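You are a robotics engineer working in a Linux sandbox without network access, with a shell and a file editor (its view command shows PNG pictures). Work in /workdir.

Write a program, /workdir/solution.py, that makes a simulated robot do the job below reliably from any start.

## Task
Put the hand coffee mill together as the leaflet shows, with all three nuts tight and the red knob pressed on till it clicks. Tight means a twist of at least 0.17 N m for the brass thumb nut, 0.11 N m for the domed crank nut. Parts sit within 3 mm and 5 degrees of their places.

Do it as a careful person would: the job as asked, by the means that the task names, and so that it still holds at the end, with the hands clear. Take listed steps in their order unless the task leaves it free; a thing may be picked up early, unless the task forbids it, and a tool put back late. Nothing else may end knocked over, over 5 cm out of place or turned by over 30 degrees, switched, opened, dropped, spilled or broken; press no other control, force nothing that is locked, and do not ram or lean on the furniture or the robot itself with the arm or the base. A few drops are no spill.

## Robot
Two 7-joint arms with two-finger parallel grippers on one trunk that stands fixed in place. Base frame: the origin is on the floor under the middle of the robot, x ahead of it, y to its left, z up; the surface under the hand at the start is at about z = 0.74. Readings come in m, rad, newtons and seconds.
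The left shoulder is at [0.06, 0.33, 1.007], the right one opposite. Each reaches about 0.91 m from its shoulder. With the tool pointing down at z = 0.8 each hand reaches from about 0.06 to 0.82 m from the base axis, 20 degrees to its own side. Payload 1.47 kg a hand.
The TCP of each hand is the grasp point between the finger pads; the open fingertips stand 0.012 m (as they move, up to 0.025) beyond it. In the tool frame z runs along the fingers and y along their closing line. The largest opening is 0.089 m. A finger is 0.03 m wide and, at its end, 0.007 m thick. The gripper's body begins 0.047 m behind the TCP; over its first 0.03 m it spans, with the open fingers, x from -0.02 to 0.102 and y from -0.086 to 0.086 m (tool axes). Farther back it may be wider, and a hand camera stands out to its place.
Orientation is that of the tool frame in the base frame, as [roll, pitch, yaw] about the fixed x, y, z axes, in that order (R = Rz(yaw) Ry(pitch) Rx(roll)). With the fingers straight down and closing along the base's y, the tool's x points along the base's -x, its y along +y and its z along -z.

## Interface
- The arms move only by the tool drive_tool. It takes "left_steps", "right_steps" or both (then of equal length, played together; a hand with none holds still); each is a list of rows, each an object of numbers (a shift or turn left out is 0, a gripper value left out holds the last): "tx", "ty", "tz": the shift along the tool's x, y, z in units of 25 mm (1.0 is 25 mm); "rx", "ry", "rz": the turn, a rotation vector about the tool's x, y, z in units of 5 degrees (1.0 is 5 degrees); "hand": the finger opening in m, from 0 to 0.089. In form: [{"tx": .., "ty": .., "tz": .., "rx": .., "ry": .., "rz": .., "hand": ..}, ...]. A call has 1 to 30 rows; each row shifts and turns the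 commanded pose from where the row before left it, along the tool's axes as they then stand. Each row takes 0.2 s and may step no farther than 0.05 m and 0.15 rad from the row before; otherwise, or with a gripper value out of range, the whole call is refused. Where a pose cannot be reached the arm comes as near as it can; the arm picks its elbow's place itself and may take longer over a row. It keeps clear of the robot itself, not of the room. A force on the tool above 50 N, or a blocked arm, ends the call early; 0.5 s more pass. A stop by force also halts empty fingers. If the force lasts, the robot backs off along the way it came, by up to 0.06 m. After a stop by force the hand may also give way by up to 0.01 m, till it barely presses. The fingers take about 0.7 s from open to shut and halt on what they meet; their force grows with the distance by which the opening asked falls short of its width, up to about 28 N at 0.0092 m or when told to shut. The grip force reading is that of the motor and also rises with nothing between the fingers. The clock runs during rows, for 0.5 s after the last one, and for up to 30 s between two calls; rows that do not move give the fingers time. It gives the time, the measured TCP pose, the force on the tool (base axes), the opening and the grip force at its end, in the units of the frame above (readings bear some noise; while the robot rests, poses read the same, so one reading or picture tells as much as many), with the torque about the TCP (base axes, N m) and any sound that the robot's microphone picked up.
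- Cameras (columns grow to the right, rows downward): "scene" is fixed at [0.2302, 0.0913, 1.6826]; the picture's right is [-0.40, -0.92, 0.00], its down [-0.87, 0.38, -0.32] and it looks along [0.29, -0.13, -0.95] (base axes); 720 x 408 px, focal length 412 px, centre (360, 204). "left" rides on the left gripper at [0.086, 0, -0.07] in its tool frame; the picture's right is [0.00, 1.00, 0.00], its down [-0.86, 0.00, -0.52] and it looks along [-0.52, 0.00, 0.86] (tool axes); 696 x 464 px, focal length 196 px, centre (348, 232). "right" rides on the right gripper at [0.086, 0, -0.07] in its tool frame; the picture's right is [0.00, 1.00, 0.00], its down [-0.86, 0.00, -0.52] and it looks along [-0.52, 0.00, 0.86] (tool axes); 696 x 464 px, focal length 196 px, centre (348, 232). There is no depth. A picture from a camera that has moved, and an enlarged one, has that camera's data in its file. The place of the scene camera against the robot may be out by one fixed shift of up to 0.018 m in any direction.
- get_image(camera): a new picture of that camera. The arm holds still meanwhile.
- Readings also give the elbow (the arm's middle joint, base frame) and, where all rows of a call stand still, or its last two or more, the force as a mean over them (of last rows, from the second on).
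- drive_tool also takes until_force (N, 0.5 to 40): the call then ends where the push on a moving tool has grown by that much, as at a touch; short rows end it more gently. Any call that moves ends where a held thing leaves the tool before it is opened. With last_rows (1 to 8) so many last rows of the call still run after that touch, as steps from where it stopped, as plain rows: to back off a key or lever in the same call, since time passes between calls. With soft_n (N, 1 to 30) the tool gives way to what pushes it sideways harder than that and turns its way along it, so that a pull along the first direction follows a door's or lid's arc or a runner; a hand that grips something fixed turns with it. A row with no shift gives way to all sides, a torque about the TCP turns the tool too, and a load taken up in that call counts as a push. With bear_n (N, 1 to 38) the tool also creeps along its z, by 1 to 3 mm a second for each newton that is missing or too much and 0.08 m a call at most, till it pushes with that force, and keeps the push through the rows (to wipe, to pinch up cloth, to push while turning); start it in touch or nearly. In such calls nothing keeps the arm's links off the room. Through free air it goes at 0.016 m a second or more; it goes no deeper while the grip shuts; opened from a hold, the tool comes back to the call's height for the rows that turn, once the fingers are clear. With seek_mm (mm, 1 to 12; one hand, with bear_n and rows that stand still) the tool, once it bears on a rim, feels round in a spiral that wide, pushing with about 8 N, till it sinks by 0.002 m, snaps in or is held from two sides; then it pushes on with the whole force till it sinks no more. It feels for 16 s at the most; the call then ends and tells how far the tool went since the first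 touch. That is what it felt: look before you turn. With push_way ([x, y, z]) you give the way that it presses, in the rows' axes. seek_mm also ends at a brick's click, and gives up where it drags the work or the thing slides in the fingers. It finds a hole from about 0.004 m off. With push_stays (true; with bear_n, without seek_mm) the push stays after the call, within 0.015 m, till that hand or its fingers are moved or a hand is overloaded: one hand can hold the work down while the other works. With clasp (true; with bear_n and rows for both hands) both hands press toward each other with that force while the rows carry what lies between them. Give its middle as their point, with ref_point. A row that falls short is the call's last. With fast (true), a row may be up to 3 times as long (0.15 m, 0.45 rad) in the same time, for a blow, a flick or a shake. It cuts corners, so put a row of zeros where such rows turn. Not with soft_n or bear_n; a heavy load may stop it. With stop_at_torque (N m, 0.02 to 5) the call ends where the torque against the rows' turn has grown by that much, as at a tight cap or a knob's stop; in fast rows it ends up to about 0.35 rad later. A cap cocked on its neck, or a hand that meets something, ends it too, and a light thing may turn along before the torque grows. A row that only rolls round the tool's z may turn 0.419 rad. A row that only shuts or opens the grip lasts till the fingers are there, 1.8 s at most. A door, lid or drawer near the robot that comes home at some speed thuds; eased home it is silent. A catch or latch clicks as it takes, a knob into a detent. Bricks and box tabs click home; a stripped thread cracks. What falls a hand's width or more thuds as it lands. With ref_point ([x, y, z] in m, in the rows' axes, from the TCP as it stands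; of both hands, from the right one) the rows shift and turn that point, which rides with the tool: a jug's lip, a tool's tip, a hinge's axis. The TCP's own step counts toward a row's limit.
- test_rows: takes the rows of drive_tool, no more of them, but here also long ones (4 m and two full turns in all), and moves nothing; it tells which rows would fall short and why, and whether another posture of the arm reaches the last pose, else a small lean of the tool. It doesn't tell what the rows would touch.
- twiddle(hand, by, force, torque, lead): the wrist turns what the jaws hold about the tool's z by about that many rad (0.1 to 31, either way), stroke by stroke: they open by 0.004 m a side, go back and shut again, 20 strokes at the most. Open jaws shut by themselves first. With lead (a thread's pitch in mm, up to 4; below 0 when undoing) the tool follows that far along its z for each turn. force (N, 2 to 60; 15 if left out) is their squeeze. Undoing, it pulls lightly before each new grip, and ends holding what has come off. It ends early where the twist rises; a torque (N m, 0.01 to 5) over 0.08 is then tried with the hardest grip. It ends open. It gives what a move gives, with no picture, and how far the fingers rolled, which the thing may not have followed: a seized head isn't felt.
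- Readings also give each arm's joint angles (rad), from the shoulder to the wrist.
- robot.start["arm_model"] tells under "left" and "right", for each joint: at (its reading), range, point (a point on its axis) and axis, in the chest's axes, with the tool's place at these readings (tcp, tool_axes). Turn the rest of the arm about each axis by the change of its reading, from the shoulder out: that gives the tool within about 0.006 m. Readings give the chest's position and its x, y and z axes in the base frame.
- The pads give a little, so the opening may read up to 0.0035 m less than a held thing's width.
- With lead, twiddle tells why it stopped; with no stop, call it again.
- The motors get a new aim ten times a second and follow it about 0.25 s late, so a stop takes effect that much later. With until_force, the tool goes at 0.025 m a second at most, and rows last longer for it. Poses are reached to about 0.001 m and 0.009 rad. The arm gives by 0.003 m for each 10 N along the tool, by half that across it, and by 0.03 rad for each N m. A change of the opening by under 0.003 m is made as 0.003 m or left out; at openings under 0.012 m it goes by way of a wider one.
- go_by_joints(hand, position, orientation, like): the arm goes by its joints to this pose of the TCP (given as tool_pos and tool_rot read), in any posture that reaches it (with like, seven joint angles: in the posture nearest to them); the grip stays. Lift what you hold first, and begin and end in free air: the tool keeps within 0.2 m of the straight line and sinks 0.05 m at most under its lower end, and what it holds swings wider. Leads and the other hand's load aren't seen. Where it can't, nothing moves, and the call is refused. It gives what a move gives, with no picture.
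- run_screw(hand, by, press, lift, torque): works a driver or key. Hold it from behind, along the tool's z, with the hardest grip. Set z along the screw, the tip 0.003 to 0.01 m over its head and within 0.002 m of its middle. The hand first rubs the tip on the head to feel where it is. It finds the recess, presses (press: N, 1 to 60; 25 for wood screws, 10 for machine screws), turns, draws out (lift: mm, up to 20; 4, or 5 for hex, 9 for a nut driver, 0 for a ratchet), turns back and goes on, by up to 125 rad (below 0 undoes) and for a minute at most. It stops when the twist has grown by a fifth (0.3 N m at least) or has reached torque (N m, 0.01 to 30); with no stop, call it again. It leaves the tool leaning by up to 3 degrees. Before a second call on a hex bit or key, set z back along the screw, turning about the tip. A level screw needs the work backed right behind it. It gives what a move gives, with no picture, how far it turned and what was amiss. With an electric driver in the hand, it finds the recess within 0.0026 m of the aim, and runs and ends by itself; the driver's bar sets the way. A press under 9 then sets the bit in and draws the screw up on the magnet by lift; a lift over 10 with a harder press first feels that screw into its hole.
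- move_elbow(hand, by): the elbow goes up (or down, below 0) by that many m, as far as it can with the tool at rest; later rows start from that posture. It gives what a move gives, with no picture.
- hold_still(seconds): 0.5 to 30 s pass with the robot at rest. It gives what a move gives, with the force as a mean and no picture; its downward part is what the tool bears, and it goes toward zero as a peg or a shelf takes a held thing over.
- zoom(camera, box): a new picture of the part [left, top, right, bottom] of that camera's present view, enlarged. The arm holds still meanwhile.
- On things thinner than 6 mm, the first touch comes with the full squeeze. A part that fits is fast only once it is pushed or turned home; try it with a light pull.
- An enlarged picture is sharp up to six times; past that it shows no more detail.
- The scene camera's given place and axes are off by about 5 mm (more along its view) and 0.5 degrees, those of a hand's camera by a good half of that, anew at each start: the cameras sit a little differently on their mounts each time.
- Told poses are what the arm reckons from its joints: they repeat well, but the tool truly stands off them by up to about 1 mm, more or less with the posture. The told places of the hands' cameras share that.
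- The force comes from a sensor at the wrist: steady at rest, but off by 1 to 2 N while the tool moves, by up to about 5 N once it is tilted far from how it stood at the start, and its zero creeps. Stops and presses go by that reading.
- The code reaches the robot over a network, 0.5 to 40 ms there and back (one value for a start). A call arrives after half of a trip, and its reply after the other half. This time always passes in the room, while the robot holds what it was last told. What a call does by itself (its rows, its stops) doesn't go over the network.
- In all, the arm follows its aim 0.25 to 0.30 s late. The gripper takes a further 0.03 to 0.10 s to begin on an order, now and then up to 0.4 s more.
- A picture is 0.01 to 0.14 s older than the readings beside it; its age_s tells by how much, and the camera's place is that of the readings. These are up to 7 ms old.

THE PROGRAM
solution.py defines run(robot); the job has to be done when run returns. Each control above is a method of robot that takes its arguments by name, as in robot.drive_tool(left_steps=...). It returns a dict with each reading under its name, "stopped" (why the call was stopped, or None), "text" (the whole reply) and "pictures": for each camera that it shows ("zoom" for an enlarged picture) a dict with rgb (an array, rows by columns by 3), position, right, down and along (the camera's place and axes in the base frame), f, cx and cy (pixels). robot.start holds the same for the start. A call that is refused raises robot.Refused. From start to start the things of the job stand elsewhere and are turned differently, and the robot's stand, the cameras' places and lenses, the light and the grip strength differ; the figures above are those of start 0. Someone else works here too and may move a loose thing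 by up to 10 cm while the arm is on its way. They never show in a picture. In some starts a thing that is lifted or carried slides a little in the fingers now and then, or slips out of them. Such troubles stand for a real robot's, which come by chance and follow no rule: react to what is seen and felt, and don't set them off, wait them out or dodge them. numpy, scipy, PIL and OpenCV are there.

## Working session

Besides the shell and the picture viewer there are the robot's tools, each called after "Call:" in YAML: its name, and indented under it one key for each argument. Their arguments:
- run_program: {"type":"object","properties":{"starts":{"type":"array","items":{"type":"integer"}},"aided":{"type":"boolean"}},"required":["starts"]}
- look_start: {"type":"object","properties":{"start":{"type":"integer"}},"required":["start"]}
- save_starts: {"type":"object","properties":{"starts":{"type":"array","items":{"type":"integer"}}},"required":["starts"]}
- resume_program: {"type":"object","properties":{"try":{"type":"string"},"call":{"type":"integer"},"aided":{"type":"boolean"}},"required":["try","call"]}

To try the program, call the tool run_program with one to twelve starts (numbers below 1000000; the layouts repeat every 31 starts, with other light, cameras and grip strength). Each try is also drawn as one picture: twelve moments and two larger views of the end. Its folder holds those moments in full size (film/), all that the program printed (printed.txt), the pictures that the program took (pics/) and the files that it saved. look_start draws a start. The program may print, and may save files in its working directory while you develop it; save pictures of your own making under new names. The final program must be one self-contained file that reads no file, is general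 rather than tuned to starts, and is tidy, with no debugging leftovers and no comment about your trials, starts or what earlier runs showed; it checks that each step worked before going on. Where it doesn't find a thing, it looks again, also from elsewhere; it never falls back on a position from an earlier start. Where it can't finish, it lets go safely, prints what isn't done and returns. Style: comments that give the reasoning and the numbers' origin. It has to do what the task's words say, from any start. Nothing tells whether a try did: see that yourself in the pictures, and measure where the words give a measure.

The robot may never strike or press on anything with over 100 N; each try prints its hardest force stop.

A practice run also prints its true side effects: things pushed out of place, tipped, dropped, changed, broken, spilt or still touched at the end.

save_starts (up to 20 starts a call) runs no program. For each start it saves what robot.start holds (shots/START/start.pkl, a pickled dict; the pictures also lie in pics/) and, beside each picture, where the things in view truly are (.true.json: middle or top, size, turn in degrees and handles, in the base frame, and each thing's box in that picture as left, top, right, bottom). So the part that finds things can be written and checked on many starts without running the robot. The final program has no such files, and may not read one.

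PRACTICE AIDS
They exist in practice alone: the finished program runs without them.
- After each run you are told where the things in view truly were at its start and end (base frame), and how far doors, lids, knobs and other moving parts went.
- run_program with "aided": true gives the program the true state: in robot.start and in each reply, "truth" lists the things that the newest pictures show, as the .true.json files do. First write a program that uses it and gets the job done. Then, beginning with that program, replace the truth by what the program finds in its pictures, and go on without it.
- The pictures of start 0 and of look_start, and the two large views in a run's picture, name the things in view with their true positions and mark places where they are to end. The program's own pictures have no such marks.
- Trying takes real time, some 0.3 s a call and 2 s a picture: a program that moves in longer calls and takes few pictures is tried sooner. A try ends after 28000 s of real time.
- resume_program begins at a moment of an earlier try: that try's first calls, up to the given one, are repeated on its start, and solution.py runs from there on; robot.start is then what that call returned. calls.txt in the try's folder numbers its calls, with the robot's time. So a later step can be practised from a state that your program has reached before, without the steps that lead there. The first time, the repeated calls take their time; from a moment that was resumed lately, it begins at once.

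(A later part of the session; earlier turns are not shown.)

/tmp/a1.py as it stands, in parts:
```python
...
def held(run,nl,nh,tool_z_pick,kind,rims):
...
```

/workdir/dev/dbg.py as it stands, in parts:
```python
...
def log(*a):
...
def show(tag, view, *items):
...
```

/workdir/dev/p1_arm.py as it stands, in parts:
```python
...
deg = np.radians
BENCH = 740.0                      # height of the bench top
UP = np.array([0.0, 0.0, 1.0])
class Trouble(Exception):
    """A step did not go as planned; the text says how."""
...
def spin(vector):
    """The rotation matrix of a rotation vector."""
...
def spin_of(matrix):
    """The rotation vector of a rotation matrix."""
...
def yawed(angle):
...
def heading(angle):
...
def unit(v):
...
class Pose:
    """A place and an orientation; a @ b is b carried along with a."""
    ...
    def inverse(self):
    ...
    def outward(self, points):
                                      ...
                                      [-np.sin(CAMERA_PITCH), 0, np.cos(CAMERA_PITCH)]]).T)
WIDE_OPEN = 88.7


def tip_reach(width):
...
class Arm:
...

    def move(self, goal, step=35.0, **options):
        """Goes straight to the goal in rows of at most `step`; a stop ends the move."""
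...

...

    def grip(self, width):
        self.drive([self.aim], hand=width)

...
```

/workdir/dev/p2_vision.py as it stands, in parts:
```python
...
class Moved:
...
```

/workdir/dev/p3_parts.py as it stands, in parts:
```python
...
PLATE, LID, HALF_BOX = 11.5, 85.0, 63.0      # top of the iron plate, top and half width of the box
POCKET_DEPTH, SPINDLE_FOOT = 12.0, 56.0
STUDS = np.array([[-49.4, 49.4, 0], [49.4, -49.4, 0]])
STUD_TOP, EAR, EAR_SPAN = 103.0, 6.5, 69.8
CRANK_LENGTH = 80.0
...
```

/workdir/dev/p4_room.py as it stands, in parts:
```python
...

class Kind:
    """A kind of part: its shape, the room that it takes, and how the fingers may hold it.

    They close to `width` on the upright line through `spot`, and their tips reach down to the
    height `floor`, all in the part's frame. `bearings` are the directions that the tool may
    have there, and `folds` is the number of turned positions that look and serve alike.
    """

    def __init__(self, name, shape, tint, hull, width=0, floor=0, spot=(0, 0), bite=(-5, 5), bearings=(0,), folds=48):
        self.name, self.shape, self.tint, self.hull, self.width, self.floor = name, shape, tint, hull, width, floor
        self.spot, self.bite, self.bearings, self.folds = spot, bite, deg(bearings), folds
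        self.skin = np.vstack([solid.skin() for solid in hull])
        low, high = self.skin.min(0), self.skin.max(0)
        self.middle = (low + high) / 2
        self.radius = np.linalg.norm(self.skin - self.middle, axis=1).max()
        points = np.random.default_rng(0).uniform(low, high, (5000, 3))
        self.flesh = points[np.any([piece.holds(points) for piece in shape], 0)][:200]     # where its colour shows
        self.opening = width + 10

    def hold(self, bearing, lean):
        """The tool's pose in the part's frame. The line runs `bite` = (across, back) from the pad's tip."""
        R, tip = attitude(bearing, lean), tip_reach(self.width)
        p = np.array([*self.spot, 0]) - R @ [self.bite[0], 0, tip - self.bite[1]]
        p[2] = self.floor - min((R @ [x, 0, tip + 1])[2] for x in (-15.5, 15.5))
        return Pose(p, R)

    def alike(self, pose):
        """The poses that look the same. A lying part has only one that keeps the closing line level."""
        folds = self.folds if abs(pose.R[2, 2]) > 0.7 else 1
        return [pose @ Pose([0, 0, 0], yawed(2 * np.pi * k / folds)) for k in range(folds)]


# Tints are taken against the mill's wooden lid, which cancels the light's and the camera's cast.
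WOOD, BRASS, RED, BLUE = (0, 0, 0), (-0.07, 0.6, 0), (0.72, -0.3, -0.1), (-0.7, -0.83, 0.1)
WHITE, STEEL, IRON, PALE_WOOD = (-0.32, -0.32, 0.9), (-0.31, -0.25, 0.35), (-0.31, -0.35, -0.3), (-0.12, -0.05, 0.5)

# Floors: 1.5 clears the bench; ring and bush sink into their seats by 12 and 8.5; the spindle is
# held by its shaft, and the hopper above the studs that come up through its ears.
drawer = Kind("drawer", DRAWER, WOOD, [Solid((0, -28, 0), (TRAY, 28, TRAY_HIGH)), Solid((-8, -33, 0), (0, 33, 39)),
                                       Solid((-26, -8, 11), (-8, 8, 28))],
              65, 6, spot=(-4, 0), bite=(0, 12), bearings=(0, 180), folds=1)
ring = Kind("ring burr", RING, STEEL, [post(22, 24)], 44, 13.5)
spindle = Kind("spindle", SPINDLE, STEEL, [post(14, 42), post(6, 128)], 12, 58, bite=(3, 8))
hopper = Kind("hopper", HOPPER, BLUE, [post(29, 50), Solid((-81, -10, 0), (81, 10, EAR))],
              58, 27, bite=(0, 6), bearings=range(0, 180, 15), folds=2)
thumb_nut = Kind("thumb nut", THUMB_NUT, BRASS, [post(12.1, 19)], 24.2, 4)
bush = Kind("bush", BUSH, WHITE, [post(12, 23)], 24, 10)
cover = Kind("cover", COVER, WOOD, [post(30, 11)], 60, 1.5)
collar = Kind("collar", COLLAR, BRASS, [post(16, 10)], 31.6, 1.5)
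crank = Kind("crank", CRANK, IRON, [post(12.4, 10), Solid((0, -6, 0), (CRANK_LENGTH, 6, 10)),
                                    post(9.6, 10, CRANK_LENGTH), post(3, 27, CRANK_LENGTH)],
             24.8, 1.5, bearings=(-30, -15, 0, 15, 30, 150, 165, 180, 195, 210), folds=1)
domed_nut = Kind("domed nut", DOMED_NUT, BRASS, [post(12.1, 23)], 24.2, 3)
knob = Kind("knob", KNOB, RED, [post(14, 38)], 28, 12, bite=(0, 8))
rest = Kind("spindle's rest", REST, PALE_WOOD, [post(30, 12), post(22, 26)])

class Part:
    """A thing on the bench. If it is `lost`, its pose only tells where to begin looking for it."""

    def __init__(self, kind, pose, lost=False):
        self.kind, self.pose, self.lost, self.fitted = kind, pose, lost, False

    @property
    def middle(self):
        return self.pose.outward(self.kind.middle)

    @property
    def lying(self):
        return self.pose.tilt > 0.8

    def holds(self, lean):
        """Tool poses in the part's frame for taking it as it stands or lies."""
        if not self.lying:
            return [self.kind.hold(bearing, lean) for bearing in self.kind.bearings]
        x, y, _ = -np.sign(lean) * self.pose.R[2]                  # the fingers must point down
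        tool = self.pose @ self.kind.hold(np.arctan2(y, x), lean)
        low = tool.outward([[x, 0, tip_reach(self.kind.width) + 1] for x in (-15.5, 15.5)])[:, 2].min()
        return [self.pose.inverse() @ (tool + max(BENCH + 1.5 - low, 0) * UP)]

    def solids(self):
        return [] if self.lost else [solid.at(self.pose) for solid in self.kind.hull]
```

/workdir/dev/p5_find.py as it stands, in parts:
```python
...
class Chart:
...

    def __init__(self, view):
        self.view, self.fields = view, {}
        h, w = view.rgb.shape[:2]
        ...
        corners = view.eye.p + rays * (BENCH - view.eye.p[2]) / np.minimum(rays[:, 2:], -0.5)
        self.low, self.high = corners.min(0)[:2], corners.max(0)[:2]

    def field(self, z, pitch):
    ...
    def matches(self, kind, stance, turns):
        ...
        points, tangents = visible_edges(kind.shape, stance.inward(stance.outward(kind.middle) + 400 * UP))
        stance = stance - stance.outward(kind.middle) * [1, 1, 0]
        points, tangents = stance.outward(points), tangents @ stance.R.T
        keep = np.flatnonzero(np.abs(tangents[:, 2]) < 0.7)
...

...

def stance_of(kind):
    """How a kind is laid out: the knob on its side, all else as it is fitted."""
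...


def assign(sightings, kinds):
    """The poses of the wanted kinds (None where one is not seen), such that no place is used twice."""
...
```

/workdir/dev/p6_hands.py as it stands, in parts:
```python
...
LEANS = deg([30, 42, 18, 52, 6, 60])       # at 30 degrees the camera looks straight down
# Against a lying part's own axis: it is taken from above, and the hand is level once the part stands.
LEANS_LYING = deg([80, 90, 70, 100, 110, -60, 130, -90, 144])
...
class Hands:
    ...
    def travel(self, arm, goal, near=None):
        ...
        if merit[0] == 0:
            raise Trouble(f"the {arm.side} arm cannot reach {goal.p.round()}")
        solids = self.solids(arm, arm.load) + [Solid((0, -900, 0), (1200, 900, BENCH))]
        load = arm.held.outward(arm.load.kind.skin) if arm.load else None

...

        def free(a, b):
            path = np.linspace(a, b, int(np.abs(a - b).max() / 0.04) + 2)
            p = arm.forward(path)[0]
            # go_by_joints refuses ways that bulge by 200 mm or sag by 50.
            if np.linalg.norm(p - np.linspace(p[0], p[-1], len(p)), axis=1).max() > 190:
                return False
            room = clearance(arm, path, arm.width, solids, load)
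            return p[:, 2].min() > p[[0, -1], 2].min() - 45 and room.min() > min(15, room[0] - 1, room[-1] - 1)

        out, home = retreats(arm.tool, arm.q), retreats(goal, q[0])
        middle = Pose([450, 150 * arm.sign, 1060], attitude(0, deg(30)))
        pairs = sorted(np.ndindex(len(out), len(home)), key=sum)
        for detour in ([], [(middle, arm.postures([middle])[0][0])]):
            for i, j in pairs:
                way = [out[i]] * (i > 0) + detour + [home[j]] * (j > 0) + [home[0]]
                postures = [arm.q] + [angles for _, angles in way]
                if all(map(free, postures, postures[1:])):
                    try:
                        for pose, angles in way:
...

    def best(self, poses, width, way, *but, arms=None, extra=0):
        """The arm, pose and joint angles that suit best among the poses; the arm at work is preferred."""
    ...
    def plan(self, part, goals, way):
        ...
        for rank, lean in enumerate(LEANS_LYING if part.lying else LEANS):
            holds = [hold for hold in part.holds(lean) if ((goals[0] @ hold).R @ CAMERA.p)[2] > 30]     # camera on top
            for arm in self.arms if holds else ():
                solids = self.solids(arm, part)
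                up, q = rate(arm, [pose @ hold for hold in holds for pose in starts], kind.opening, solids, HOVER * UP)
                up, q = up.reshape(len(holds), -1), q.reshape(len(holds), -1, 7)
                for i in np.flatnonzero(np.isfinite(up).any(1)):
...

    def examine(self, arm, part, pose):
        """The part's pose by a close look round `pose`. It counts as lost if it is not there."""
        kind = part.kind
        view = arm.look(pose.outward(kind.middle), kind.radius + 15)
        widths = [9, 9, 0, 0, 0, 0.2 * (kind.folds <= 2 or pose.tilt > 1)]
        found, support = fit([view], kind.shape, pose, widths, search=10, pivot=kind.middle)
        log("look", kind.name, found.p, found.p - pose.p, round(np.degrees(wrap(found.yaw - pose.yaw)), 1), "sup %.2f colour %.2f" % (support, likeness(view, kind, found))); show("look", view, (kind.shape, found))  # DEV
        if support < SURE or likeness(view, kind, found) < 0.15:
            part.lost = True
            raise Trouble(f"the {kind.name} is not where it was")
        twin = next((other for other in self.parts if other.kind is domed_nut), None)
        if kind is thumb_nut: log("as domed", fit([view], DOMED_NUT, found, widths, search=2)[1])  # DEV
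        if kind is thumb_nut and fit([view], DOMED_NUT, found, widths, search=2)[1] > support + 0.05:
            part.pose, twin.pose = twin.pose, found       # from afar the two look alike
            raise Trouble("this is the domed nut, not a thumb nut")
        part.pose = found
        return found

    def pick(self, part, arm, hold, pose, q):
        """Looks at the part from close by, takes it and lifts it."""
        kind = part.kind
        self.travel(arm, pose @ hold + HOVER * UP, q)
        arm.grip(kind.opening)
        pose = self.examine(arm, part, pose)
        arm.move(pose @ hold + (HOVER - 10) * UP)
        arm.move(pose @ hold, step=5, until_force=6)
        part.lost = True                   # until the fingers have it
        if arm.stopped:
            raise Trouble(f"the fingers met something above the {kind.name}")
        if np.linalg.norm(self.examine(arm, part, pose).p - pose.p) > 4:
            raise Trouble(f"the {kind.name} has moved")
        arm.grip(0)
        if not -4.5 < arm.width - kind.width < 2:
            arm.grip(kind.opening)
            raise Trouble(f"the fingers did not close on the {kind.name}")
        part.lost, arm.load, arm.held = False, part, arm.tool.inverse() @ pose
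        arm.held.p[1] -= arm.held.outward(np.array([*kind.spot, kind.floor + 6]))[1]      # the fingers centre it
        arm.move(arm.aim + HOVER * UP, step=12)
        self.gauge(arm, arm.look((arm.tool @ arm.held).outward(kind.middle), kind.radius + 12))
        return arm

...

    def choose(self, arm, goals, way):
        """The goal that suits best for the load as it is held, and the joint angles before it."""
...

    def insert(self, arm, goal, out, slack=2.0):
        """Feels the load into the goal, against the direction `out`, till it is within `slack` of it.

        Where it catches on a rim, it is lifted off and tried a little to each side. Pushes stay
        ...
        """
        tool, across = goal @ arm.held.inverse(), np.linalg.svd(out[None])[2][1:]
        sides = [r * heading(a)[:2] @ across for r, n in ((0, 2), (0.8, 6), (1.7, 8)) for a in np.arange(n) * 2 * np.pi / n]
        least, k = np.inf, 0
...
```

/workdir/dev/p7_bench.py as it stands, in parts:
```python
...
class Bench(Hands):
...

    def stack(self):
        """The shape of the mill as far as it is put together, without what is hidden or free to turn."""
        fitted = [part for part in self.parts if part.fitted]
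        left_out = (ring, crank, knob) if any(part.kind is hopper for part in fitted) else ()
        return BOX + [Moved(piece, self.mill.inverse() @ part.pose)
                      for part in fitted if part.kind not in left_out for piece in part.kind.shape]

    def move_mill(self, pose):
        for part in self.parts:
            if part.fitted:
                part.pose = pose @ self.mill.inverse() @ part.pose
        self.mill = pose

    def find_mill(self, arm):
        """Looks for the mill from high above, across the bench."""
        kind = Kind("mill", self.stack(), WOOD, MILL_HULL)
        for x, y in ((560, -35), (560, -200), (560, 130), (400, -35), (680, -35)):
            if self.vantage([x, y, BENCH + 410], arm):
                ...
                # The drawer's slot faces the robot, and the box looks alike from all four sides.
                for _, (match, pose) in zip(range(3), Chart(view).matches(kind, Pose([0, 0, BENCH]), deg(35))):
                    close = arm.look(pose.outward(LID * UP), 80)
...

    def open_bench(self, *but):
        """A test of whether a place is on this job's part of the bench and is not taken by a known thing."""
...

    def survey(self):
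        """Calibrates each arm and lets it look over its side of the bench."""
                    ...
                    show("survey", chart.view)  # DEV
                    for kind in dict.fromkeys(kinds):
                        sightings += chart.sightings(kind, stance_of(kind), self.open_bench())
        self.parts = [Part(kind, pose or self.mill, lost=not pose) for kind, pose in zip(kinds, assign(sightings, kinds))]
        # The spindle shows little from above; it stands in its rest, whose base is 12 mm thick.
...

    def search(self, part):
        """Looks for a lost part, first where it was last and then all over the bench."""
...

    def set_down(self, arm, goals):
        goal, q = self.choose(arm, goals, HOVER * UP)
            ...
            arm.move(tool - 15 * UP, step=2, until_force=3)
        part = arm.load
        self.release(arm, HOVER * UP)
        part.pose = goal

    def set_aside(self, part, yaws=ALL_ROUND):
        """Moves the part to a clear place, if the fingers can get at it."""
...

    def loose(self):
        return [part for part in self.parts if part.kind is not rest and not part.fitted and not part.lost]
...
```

View /tmp/m.png

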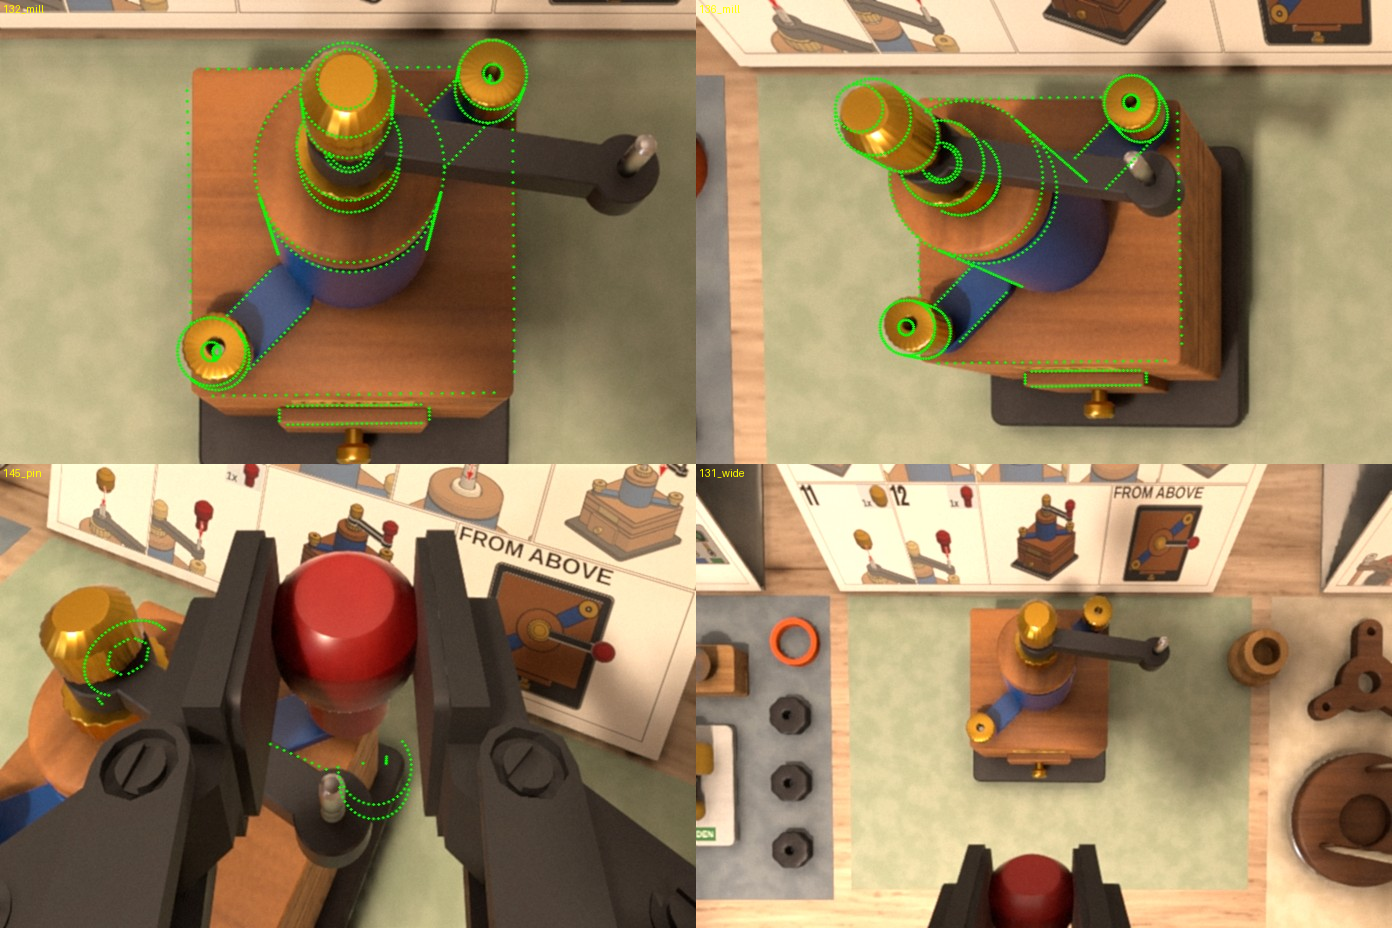

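```bash
cd /workdir/dev; mkdir -p old/v039; cp p?_*.py truth.py dbg.py old/v039/; python3 - <<'EOF'
def edit(f, *pairs):
    s=open(f).read()
    for a,b in pairs:
        if isinstance(a,tuple):
            i=s.index(a[0]); j=s.index(a[1],i) if a[1] else len(s); s=s[:i]+b+s[j:]
        else:
            assert s.count(a)==1,(f,a,s.count(a)); s=s.replace(a,b)
    open(f,'w').write(s)
import inspect
open('ed.py','w').write('''def edit(f, *pairs):
    f='/workdir/dev/'+f; s=open(f).read()
    for a,b in pairs:
        if isinstance(a,tuple):
            assert s.count(a[0])==1,(f,a,s.count(a[0])); i=s.index(a[0]); j=s.index(a[1],i) if a[1] else len(s); s=s[:i]+b+s[j:]
        else:
            assert s.count(a)==1,(f,a,s.count(a)); s=s.replace(a,b)
    open(f,'w').write(s)
''')

edit('p1_arm.py', (('    def move(self', '    def grip(self'), '''    def follow(self, poses, **options):
        """Drives any number of rows; a stop ends them."""
        for i in range(0, len(poses), 30):
            self.drive(poses[i:i + 30], **options)
            if self.stopped:
                break

    def move(self, goal, step=35.0, **options):
        """Goes straight to the goal in rows of at most `step`."""
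        gap = self.aim.inverse() @ goal
        n = int(max(np.linalg.norm(gap.p) / step - 1e-6, np.linalg.norm(spin_of(gap.R)) / ROW_TURN)) + 1
        self.follow([between(self.aim, goal, k / n) for k in range(1, n + 1)], **options)

    def swing(self, goal, q):
        """Goes to the goal along the curve that turning all joints evenly to `q` gives, slower with a load.

        Such a curve keeps off the joints' ends, and as rows it is followed exactly.
        """
        p, R, _, _ = self.forward(np.linspace(self.q, q, 41))
        shifts = np.linalg.norm(np.diff(p, axis=0), axis=1) / (24 if self.load else 40)
        turns = np.linalg.norm(spin_of(R[1:] @ R[:-1].transpose(0, 2, 1)), axis=1) / ROW_TURN
        p, R, _, _ = self.forward(np.linspace(self.q, q, int(40 * max(*shifts, *turns)) + 2))
        self.follow([*map(Pose, p[1:-1], R[1:-1]), goal])
        self.idle_force = self.force
        if self.stopped or np.linalg.norm(self.tool.p - goal.p) > 5:
            raise Trouble(f"the {self.side} arm did not get to {goal.p.round()}")

'''), ('WIDE_OPEN = 88.7\n', 'WIDE_OPEN = 88.7\nROW_TURN = 0.13                    # a little under the most that a row may turn\n'))

edit('p4_room.py', (('class Kind:', '# Tints are taken'), '''class Kind:
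    """A kind of part: its shape, the room that it takes, and how the fingers may hold it.

    They close to `width` on the upright line through `spot`, and their tips reach down to the
    height `floor`, all in the part's frame. `bearings` are the directions that the tool may
    have there, and `folds` is the number of turned positions that look and serve alike.
    `tilts` (degrees) are those at which it may come to rest after a fall.
    """

    def __init__(self, name, shape, tint, hull, width=0, floor=0, spot=(0, 0), bite=(-5, 5), bearings=(0,), folds=48,
                 tilts=(0, 25, 60, 90, 135, 179), tilt_axis=(0, -1, 0)):
        self.name, self.shape, self.tint, self.hull, self.width, self.floor = name, shape, tint, hull, width, floor
        self.spot, self.bite, self.bearings, self.folds = spot, bite, deg(bearings), folds
        self.skin = np.vstack([solid.skin() for solid in hull])
        low, high = self.skin.min(0), self.skin.max(0)
        self.middle, self.top = (low + high) / 2, high[2]
        self.radius = np.linalg.norm(self.skin - self.middle, axis=1).max()
        points = np.random.default_rng(0).uniform(low, high, (5000, 3))
        self.flesh = points[np.any([piece.holds(points) for piece in shape], 0)][:200]     # where its colour shows
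        self.opening = width + 10
        self.stances = [self.resting(spin(deg(tilt) * np.array(tilt_axis))) for tilt in tilts]

    def resting(self, R):
        """The pose with these axes that touches the bench, with the middle above the origin."""
        return Pose([*-(R @ self.middle)[:2], BENCH - (self.skin @ R[2]).min()], R)

    def hold(self, bearing, lean, upside_down=False):
        """The tool's pose in the part's frame. The line runs `bite` = (across, back) from the pad's tip."""
        R, tip = attitude(bearing, lean), tip_reach(self.width)
        corners = [(R @ [x, 0, tip + 1])[2] for x in (-15.5, 15.5)]
        across = self.bite[0] * (1 if (corners[0] < corners[1]) != upside_down else -1) * np.sign(R[2, 2] * (2 * upside_down - 1))
        p = np.array([*self.spot, 0]) - R @ [across, 0, tip - self.bite[1]]
        p[2] = self.top - 1.5 - max(corners) if upside_down else self.floor - min(corners)
        return Pose(p, R)

    def alike(self, pose):
        """The poses that look the same. A lying part has only one that keeps the closing line level."""
        folds = self.folds if abs(pose.R[2, 2]) > 0.85 else 1
        return [pose @ Pose([0, 0, 0], yawed(2 * np.pi * k / folds)) for k in range(folds)]


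'''.replace("across = self.bite[0] * (1 if (corners[0] < corners[1]) != upside_down else -1) * np.sign(R[2, 2] * (2 * upside_down - 1))","across = np.copysign(self.bite[0], self.bite[0] * np.sin(2 * lean))")),
 ("bearings=(0, 180), folds=1)", "bearings=(0, 180), folds=1, tilts=(0, 179))"),
 ("12, 58, bite=(3, 8))", "12, 58, bite=(3, 8), tilts=(0, 95))"),
 ("              58, 27, bite=(0, 6), bearings=range(0, 180, 15), folds=2)", "              59.6, 27, bite=(0, 6), bearings=range(0, 180, 15), folds=2, tilts=(0, 90, 179), tilt_axis=(1, 0, 0))"),
 ("[post(29, 50), Solid", "[post(30, 50), Solid"),
 ("[post(30, 11)], 60, 1.5)", "[post(30, 11)], 60, 1.5, tilts=(0, 25, 90))"),
 ("[post(16, 10)], 31.6, 1.5)", "[post(16, 10)], 31.6, 1.5, tilts=(0, 25, 90))"),
 ("195, 210), folds=1)", "195, 210), folds=1, tilts=(0, -168))"),
 ("28, 12, bite=(0, 8))", "28, 12, bite=(0, 8), tilts=(90, 0, 135, 179))      # it is laid out on its side"),
 (('class Part:', None), '''class Part:
    """A thing on the bench. If it is `lost`, its pose only tells where to begin looking for it."""

    def __init__(self, kind, pose, lost=False):
        self.kind, self.pose, self.lost = kind, pose, lost
        self.seat = None           # its pose in the mill's frame, once it is fitted

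    @property
    def middle(self):
        return self.pose.outward(self.kind.middle)

    @property
    def lying(self):
        return self.pose.tilt > 0.55

    def holds(self, lean):
        """Tool poses in the part's frame for taking it as it stands or lies."""
        if not self.lying:
            return [self.kind.hold(bearing, lean) for bearing in self.kind.bearings]
        x, y, _ = -np.sign(lean) * self.pose.R[2]                  # the fingers must point down
        tool = self.pose @ self.kind.hold(np.arctan2(y, x), lean, upside_down=self.pose.tilt > 2.6)
        ground = max(BENCH, self.pose.outward(self.kind.skin)[:, 2].min())
        low = tool.outward([[x, 0, tip_reach(self.kind.width) + 1] for x in (-15.5, 15.5)])[:, 2].min()
        return [self.pose.inverse() @ (tool + max(ground + 1.5 - low, 0) * UP)]

    def solids(self):
        return [] if self.lost else [solid.at(self.pose) for solid in self.kind.hull]
'''))

edit('p5_find.py',
 ('''    def __init__(self, view):
        self.view, self.fields = view, {}''','''    def __init__(self, view, around=None):
        self.view, self.fields = view, {}'''),
 ('''        self.low, self.high = corners.min(0)[:2], corners.max(0)[:2]
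''','''        if around is not None:
            corners = around + [[-150], [150]]
        self.low, self.high = corners.min(0)[:2], corners.max(0)[:2]
'''),
 ('''        stance = stance - stance.outward(kind.middle) * [1, 1, 0]
''',''),
 (('def stance_of', 'def assign'), ''))

edit('p6_hands.py',
 (('# Against a lying', 'SURE ='), '''# Against a lying part's own axis. With the first ones the hand is about level once the part stands.
LEANS_LYING = deg([80, 90, 70, 100, 110, -60, 130, -90, 60, 45, -45, -30, 150, 165, 180, -150, -135, -120])
'''),
 (('        def free(a, b):', '    def best(self'), '''        def free(a, b):
            room = clearance(arm, np.linspace(a, b, int(np.abs(a - b).max() / 0.04) + 2), arm.width, solids, load)
            return room.min() > min(15, room[0] - 1, room[-1] - 1)

        out, home = retreats(arm.tool, arm.q), retreats(goal, q[0])
        middle = Pose([450, 150 * arm.sign, 1060], attitude(0, deg(30)))
        pairs = sorted(np.ndindex(len(out), len(home)), key=sum)
        for detour in ([], [(middle, arm.postures([middle])[0][0])]):
            for i, j in pairs:
                way = [out[i]] * (i > 0) + detour + [home[j]] * (j > 0) + [home[0]]
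                postures = [arm.q] + [angles for _, angles in way]
                if all(map(free, postures, postures[1:])):
                    for pose, angles in way:
                        arm.swing(pose, angles)
                    return
        raise Trouble(f"the {arm.side} arm has no free way to {goal.p.round()}")

'''),
 ('''            holds = [hold for hold in part.holds(lean) if ((goals[0] @ hold).R @ CAMERA.p)[2] > 30]     # camera on top
            for arm in self.arms if holds else ():
                solids = self.solids(arm, part)
                up, q = rate(arm, [pose @ hold for hold in holds for pose in starts], kind.opening, solids, HOVER * UP)
''','''            holds = [hold for hold in part.holds(lean)             # the camera has to stay above the fingertips
                     if min(((pose @ hold).R @ CAMERA.p)[2] for pose in (part.pose, goals[0])) > 15]
            for arm in self.arms if holds else ():
                solids = self.solids(arm, part)
                up, q = rate(arm, [pose @ hold for hold in holds for pose in starts], kind.opening, solids, HOVER * UP)
'''),
 (('    def examine(self', '    def choose(self'), '''    def examine(self, arm, part, pose):
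        """A close look at where the part should be: the picture, the pose that fits best, and its support."""
        kind = part.kind
        view = arm.look(pose.outward(kind.middle), kind.radius + 15)
        widths = [9, 9, 0, 0, 0, 0.2 * (kind.folds <= 2 or abs(pose.R[2, 2]) < 0.98)]
        found, support = fit([view], kind.shape, pose, widths, search=10, pivot=kind.middle)
        log("look", kind.name, found.p, found.p - pose.p, round(np.degrees(spin_of(found.R @ pose.R.T)[2]), 1), "sup %.2f colour %.2f" % (support, likeness(view, kind, found))); show("look", view, (kind.shape, found))  # DEV
        return view, found, support

    def pick(self, part, arm, hold, pose, q):
        """Looks at the part from close by, takes it and lifts it."""
        kind = part.kind
        self.travel(arm, pose @ hold + HOVER * UP, q)
        arm.grip(kind.opening)
        view, pose, support = self.examine(arm, part, pose)
        part.lost = True                   # until the fingers have it
        if support < SURE or likeness(view, kind, pose) < 0.1:
            raise Trouble(f"the {kind.name} is not where it was")
        if kind is thumb_nut and not part.lying and fit([view], DOMED_NUT, pose, [2, 2, 0, 0, 0, 0], search=2)[1] > support + 0.05:
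            twin = next(other for other in self.parts if other.kind is domed_nut)
            part.pose, part.lost, twin.pose, twin.lost = twin.pose, twin.lost, pose, False      # from afar the two look alike
            raise Trouble("this is the domed nut, not a thumb nut")
        part.pose = pose
        arm.move(pose @ hold + (HOVER - 10) * UP)
        arm.move(pose @ hold, step=5, until_force=6)
        if arm.tool.p[2] > (pose @ hold).p[2] + 2:
            raise Trouble(f"the fingers met something above the {kind.name}")
        _, again, support = self.examine(arm, part, pose)
        if support < 0.7 * SURE or np.linalg.norm(again.p - pose.p) > 5:      # the fingers hide some of it now
            raise Trouble(f"the {kind.name} has moved")
        arm.grip(0)
        if not -4.5 < arm.width - kind.width < 2.5:
            arm.grip(kind.opening)
            raise Trouble(f"the fingers did not close on the {kind.name}")
        part.lost, arm.load, arm.held = False, part, arm.tool.inverse() @ pose
        arm.held.p[1] -= arm.held.outward(np.array([*kind.spot, kind.floor + 6]))[1]      # the fingers centre it
        on_spindle = np.linalg.norm((pose.p - self.mill.p)[:2]) < 15
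        arm.move(arm.aim + max(HOVER, on_spindle * (BENCH + SPINDLE_TIP + 10 - pose.p[2])) * UP, step=12)
        self.gauge(arm, arm.look((arm.tool @ arm.held).outward(kind.middle), kind.radius + 12))
        return arm

    def gauge(self, arm, view):
        """Measures how the load sits in the fingers; between the pads it may have slid, tipped or rolled."""
        kind, guess, frame = arm.load.kind, arm.tool @ arm.held, level_frame(arm.tool)
        pivot, rolls = np.array([*kind.spot, kind.floor + 6]), (0, -0.04, 0.04, -0.08, 0.08)[:5 if kind.folds <= 2 else 1]
        tipped = [guess.turned(frame @ [0, tip, roll], guess.outward(pivot)) for tip in (0, -0.08, 0.08, -0.17, 0.17) for roll in rolls]
        slid = [pose for _, pose in slide_search(view, kind.shape, tipped, frame.T[[0, 2]], 8)[:3]]
        fits = [fit([view], kind.shape, pose, [2, 0.4, 1.2, 0.005, 0.035, 0.04 * (kind.folds <= 2)], frame=frame, pivot=pivot)
                for pose in [guess] + slid]
        # A slide is believed only if it explains the picture clearly better.
        pose, support = max(fits, key=lambda result: result[1] + 0.07 * (result is fits[0]))
        log("gauge", kind.name, (pose.p - guess.p) @ frame, spin_of(pose.R @ guess.R.T) @ frame * 1000, "sup", np.array([s for _, s in fits]), "SLID" * (pose is not fits[0][0])); show("held", view, (kind.shape, pose))  # DEV
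        if support < SURE:
            raise Trouble(f"the {kind.name} sits badly in the fingers")
        arm.held = arm.tool.inverse() @ pose

'''),
 ('''    def insert(self, arm, goal, out, slack=2.0):
        """Feels the load into the goal, against the direction `out`, till it is within `slack` of it.
''','''    def insert(self, arm, goal, way, slack=2.0):
        """Feels the load along `way` backward into the goal, till it is within `slack` of it.
'''),
 ('''        tool, across = goal @ arm.held.inverse(), np.linalg.svd(out[None])[2][1:]
''','''        tool, out, across = goal @ arm.held.inverse(), unit(way), np.linalg.svd(way[None])[2][1:]
'''),
 ('''            k += 1
        raise Trouble''','''            k += 1
        arm.move(tool + way, step=4, until_force=8)
        raise Trouble'''))
edit('p3_parts.py', ("POCKET_DEPTH, SPINDLE_FOOT = 12.0, 56.0\n", "POCKET_DEPTH, SPINDLE_FOOT = 12.0, 56.0\nCRANK_SEAT, HEXAGON_TOP, SPINDLE_TIP = 159.5, 170.0, 184.0\n"))

edit('p7_bench.py',
 (('    def stack(self', '    def find_mill'), '''    def stack(self):
        """The shape of the mill as far as it is put together, without what is hidden or free to turn."""
        fitted = [part for part in self.parts if part.seat]
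        left_out = (ring, crank, knob) if any(part.kind is hopper for part in fitted) else ()
        return BOX + [Moved(piece, part.seat) for part in fitted if part.kind not in left_out for piece in part.kind.shape]

    def move_mill(self, pose):
        self.mill = pose
        for part in self.parts:
            if part.seat:
                part.pose = pose @ part.seat

    def settle(self, part, seat):
        """Notes that the part is fitted."""
        part.seat, part.pose, part.lost = seat, self.mill @ seat, False

'''),
 ("matches(kind, Pose([0, 0, BENCH]), deg(35))", "matches(kind, kind.stances[0], deg(35))"),
 (('    def open_bench', '    def survey'), '''    def vacancy(self, *but):
        """A test of whether a point is within this job's part of the bench, and not inside a known thing."""
        solids = self.things(*but)

        def vacant(point):
            x, y, _ = self.room.inward(point)
            return -480 < x < 260 and abs(y) < 440 and min(solid.distance(point) for solid in solids) > 5
        return vacant

'''),
 ('''                    for kind in dict.fromkeys(kinds):
                        sightings += chart.sightings(kind, stance_of(kind), self.open_bench())
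''','''                    vacant = self.vacancy()
                    for kind in dict.fromkeys(kinds):
                        sightings += chart.sightings(kind, kind.stances[0], lambda p: vacant(np.r_[p[:2], BENCH + 5]))
'''),
 ('''        for part in self.parts:
            if part.lost and part.kind is not rest:
                self.search(part)

''','''        self.search_all()

'''),
 (('    def search(self', '    def set_down'), '''    def inspect(self, part, point):
        """Looks from two sides at what lies round `point`, and takes it for the part if that fits in some stance."""
        kind, views, fits = part.kind, [], []
        sides = sorted((150 * heading(deg(a)) for a in (180, 125, 235, 90, 270)), key=lambda side: side @ (self.mill.p - point))
        for side in [0] + sides:
            arm = self.vantage(point + side + 240 * UP) or self.vantage(point + side + 320 * UP)
            if arm:
                views.append(arm.look(point, kind.radius + 30))
            if len(views) == 2:
                break
        else:
            return False
        sight = unit(views[0].eye.p - point)
        depth = np.array([sight, unit(np.cross(sight, views[1].eye.p - point))])
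        for stance in kind.stances:
            level = abs(stance.R[2, 2]) > 0.99
            yaws = [0] if level and kind.folds > 2 else np.arange(0, 2 * np.pi, 3 / kind.radius)
            poses = [Pose(point, yawed(yaw) @ stance.R) @ Pose(-kind.middle) for yaw in yaws]
            ranked = [pose for _, pose in slide_search(views[0], kind.shape, poses, np.eye(3)[:2], 12)]
            # One picture often swaps a part's ends, so the best pose that faces the other way is tried too.
            for pose in ranked[:1] + [pose for pose in ranked if np.trace(pose.R @ ranked[0].R.T) < 0][:1]:
                pose = slide_search(views[1], kind.shape, [pose], depth, 20)[0][1]
                widths = [3, 3, 3, 0, 0.15 * (not level), 0.1 * (len(yaws) > 1)]
                frame = np.eye(3) if level else level_frame(Pose(point, np.outer(np.cross(UP, pose.R[:, 2]), [0, 1, 0])))
                fits.append(fit(views, kind.shape, pose, widths, frame=frame, pivot=kind.middle, first=2))
        pose, support = max(fits, key=lambda result: result[1])
        colour = max(likeness(view, kind, pose) for view in views)
        log("inspect", kind.name, pose.outward(kind.middle), "tilt %.0f sup %.2f colour %.2f" % (np.degrees(pose.tilt), support, colour), *["%.0f:%.2f" % (np.degrees(p.tilt), s) for p, s in fits]); [show("insp", view, (kind.shape, pose)) for view in views]  # DEV
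        middle = pose.outward(kind.middle)
        taken = any(np.linalg.norm(other.middle - middle) < 8 for other in self.parts if other.kind.tint == kind.tint and not other.lost)
        if support > SURE + 0.1 and colour > 0.3 and not taken:
            part.pose, part.lost = pose, False
        return not part.lost

    def search(self, part):
        """Looks for a lost part, first round where it was last and then all over the bench and the mill."""
        kind, tried = part.kind, []
        stand = next(other for other in self.parts if other.kind is rest)
        vacant = self.vacancy(*[stand] * (kind is spindle))
        on_mill = lambda p: np.abs(self.mill.inward(p)[:2]).max() < HALF_BOX and vacant(p + 8 * UP)
        places = [self.room.outward([x, y, 0]) for x in (-300, -130, 40) for y in (-230, 0, 230)]
        places.sort(key=lambda place: np.linalg.norm(place - part.middle))
        for k, place in enumerate([part.middle] + places):
            eye = np.array([min(place[0], self.room.p[0] + 40), place[1], BENCH + 330])
            arm = self.vantage(eye) or self.vantage(eye + [-40, 0, 70])
            if arm is None:
                continue
            arm.grip(WIDE_OPEN)
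            view, sightings = arm.picture(WIDE), []
            show("search", view)  # DEV
            bench, mill = Chart(view), Chart(view, self.mill.p)
            for stance in kind.stances:
                if not 0.2 < abs(stance.R[2, 2]) < 0.95:           # stances in between look enough like these
                    sightings += bench.sightings(kind, stance, lambda p: vacant(p + 8 * UP))
                    for height in (LID, 140, 170) if np.linalg.norm((eye - self.mill.p)[:2]) < 200 else ():
                        sightings += mill.sightings(kind, stance + height * UP, on_mill)
            if kind is spindle:
                sightings += [(score, kind, pose + 12 * UP) for score, _, pose in bench.sightings(rest, rest.stances[0], vacant)]
            sightings.sort(key=lambda sighting: -sighting[0])
            log("search", kind.name, *["%.2f %s" % (s, p.outward(kind.middle).round()) for s, _, p in sightings[:4]])  # DEV
            points = [pose.outward(kind.middle) for score, _, pose in sightings[:6] if score > 0.3]
            for point in points + [part.middle] * (k == 0):
                if all(np.linalg.norm(point - other) > 12 for other in tried):
                    tried.append(point)
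                    if self.inspect(part, point):
                        if kind is spindle and abs(part.pose.p[2] - BENCH - 12) < 6 and not part.lying:
                            stand.pose, stand.lost = part.pose - 12 * UP, False
                        return
        raise Trouble(f"the {kind.name} is not to be seen")

    def search_all(self):
        for part in self.parts:
            if part.lost and part.kind is not rest:
                self.search(part)

    def spots(self, part, yaws=ALL_ROUND, tilt=None):
        """Poses on clear places of the bench, with the part at one of these yaws and as it lies now, or at `tilt`."""
        kind, R = part.kind, yawed(-part.pose.yaw) @ part.pose.R
        if tilt is not None:
            R = spin(unit(np.cross(UP, R[:, 2])) * (tilt - part.pose.tilt)) @ R
        stance = kind.resting(R)
        grid = self.room.outward(np.mgrid[-380:-119:15, -240:241:15, 12:13].reshape(3, -1).T)
        room = np.min([solid.distance(grid) for solid in self.things(part) + [DRAWER_WAY.at(self.mill)]], 0)
        room -= np.linalg.norm(stance.outward(kind.skin)[:, :2], axis=1).max()
        worth, poses = np.minimum(room, 55) - 0.03 * np.linalg.norm(grid - [450, 0, BENCH], axis=1), []
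        for _ in range(3):
            k = worth.argmax()
            if room[k] > 12:
                poses += [Pose([*grid[k, :2], 0], yawed(yaw)) @ stance for yaw in yaws]
            worth[np.linalg.norm(grid - grid[k], axis=1) < 80] = -np.inf
        return poses

'''),
 ('''        part = arm.load
        self.release(arm, HOVER * UP)
        part.pose = goal
''','''        part = arm.load
        self.release(arm, HOVER * UP)
        part.pose = goal
        part.lost = goal.tilt > 0.1        # it may tip or roll
'''),
 (('    def loose(self', None), '''    def stand_up(self, part):
        """Tips a fallen part toward upright, as far as the hand can lean over the bench: by about 90 degrees.

        Let go at a small tilt, it drops onto its base; from upside down it first goes onto its side.
        """
        for tilt in deg([0, 15, 30, 90, 105]):
            if not 0.5 < part.pose.tilt - tilt < 1.7:
                continue
            # On its side it may drop the last bit, so that the fingers need no room under it.
            goals = [goal + 10 * (tilt > 1) * UP for goal in self.spots(part, tilt=tilt)]
            plan = goals and self.plan(part, goals, HOVER * UP)
            if plan:
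                self.set_down(self.pick(part, *plan), goals)
                part.lost = True
                return True
        return False

    def loose(self):
        return [part for part in self.parts if part.kind is not rest and not part.seat and not part.lost]

    def fetch(self, part, goals, way):
        """Picks the part up so that it can go to one of the goals, and gives the arm that has it.

        If no hold serves, the part is first stood up, or moved and turned; if it is hemmed in,
        a neighbour is moved. Only the knob's seat leaves room for a level hand.
        """
        for _ in range(8):
            self.search_all()
            plan = (part.kind is knob or not part.lying) and self.plan(part, goals, way)
            if plan:
                return self.pick(part, *plan)
            if part.lying and part.pose.tilt > 2 * (part.kind is knob) and self.stand_up(part):
                continue
            if self.set_aside(part, ALL_ROUND if part.kind.folds > 2 or part.lying else goals[0].yaw + deg([0, -45, 45])):
                continue
            near = sorted((other for other in self.loose() if other is not part),
                          key=lambda other: np.linalg.norm(other.middle - part.middle))
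            if not any(map(self.set_aside, near[:3])):
                break
        raise Trouble(f"the fingers cannot get at the {part.kind.name}")
'''))
EOF
grep -n "level_frame" p*.py
```

```text
p6_hands.py:12:def level_frame(tool):
p6_hands.py:166:        kind, guess, frame = arm.load.kind, arm.tool @ arm.held, level_frame(arm.tool)
p7_bench.py:154:                frame = np.eye(3) if level else level_frame(Pose(point, np.outer(np.cross(UP, pose.R[:, 2]), [0, 1, 0])))
```

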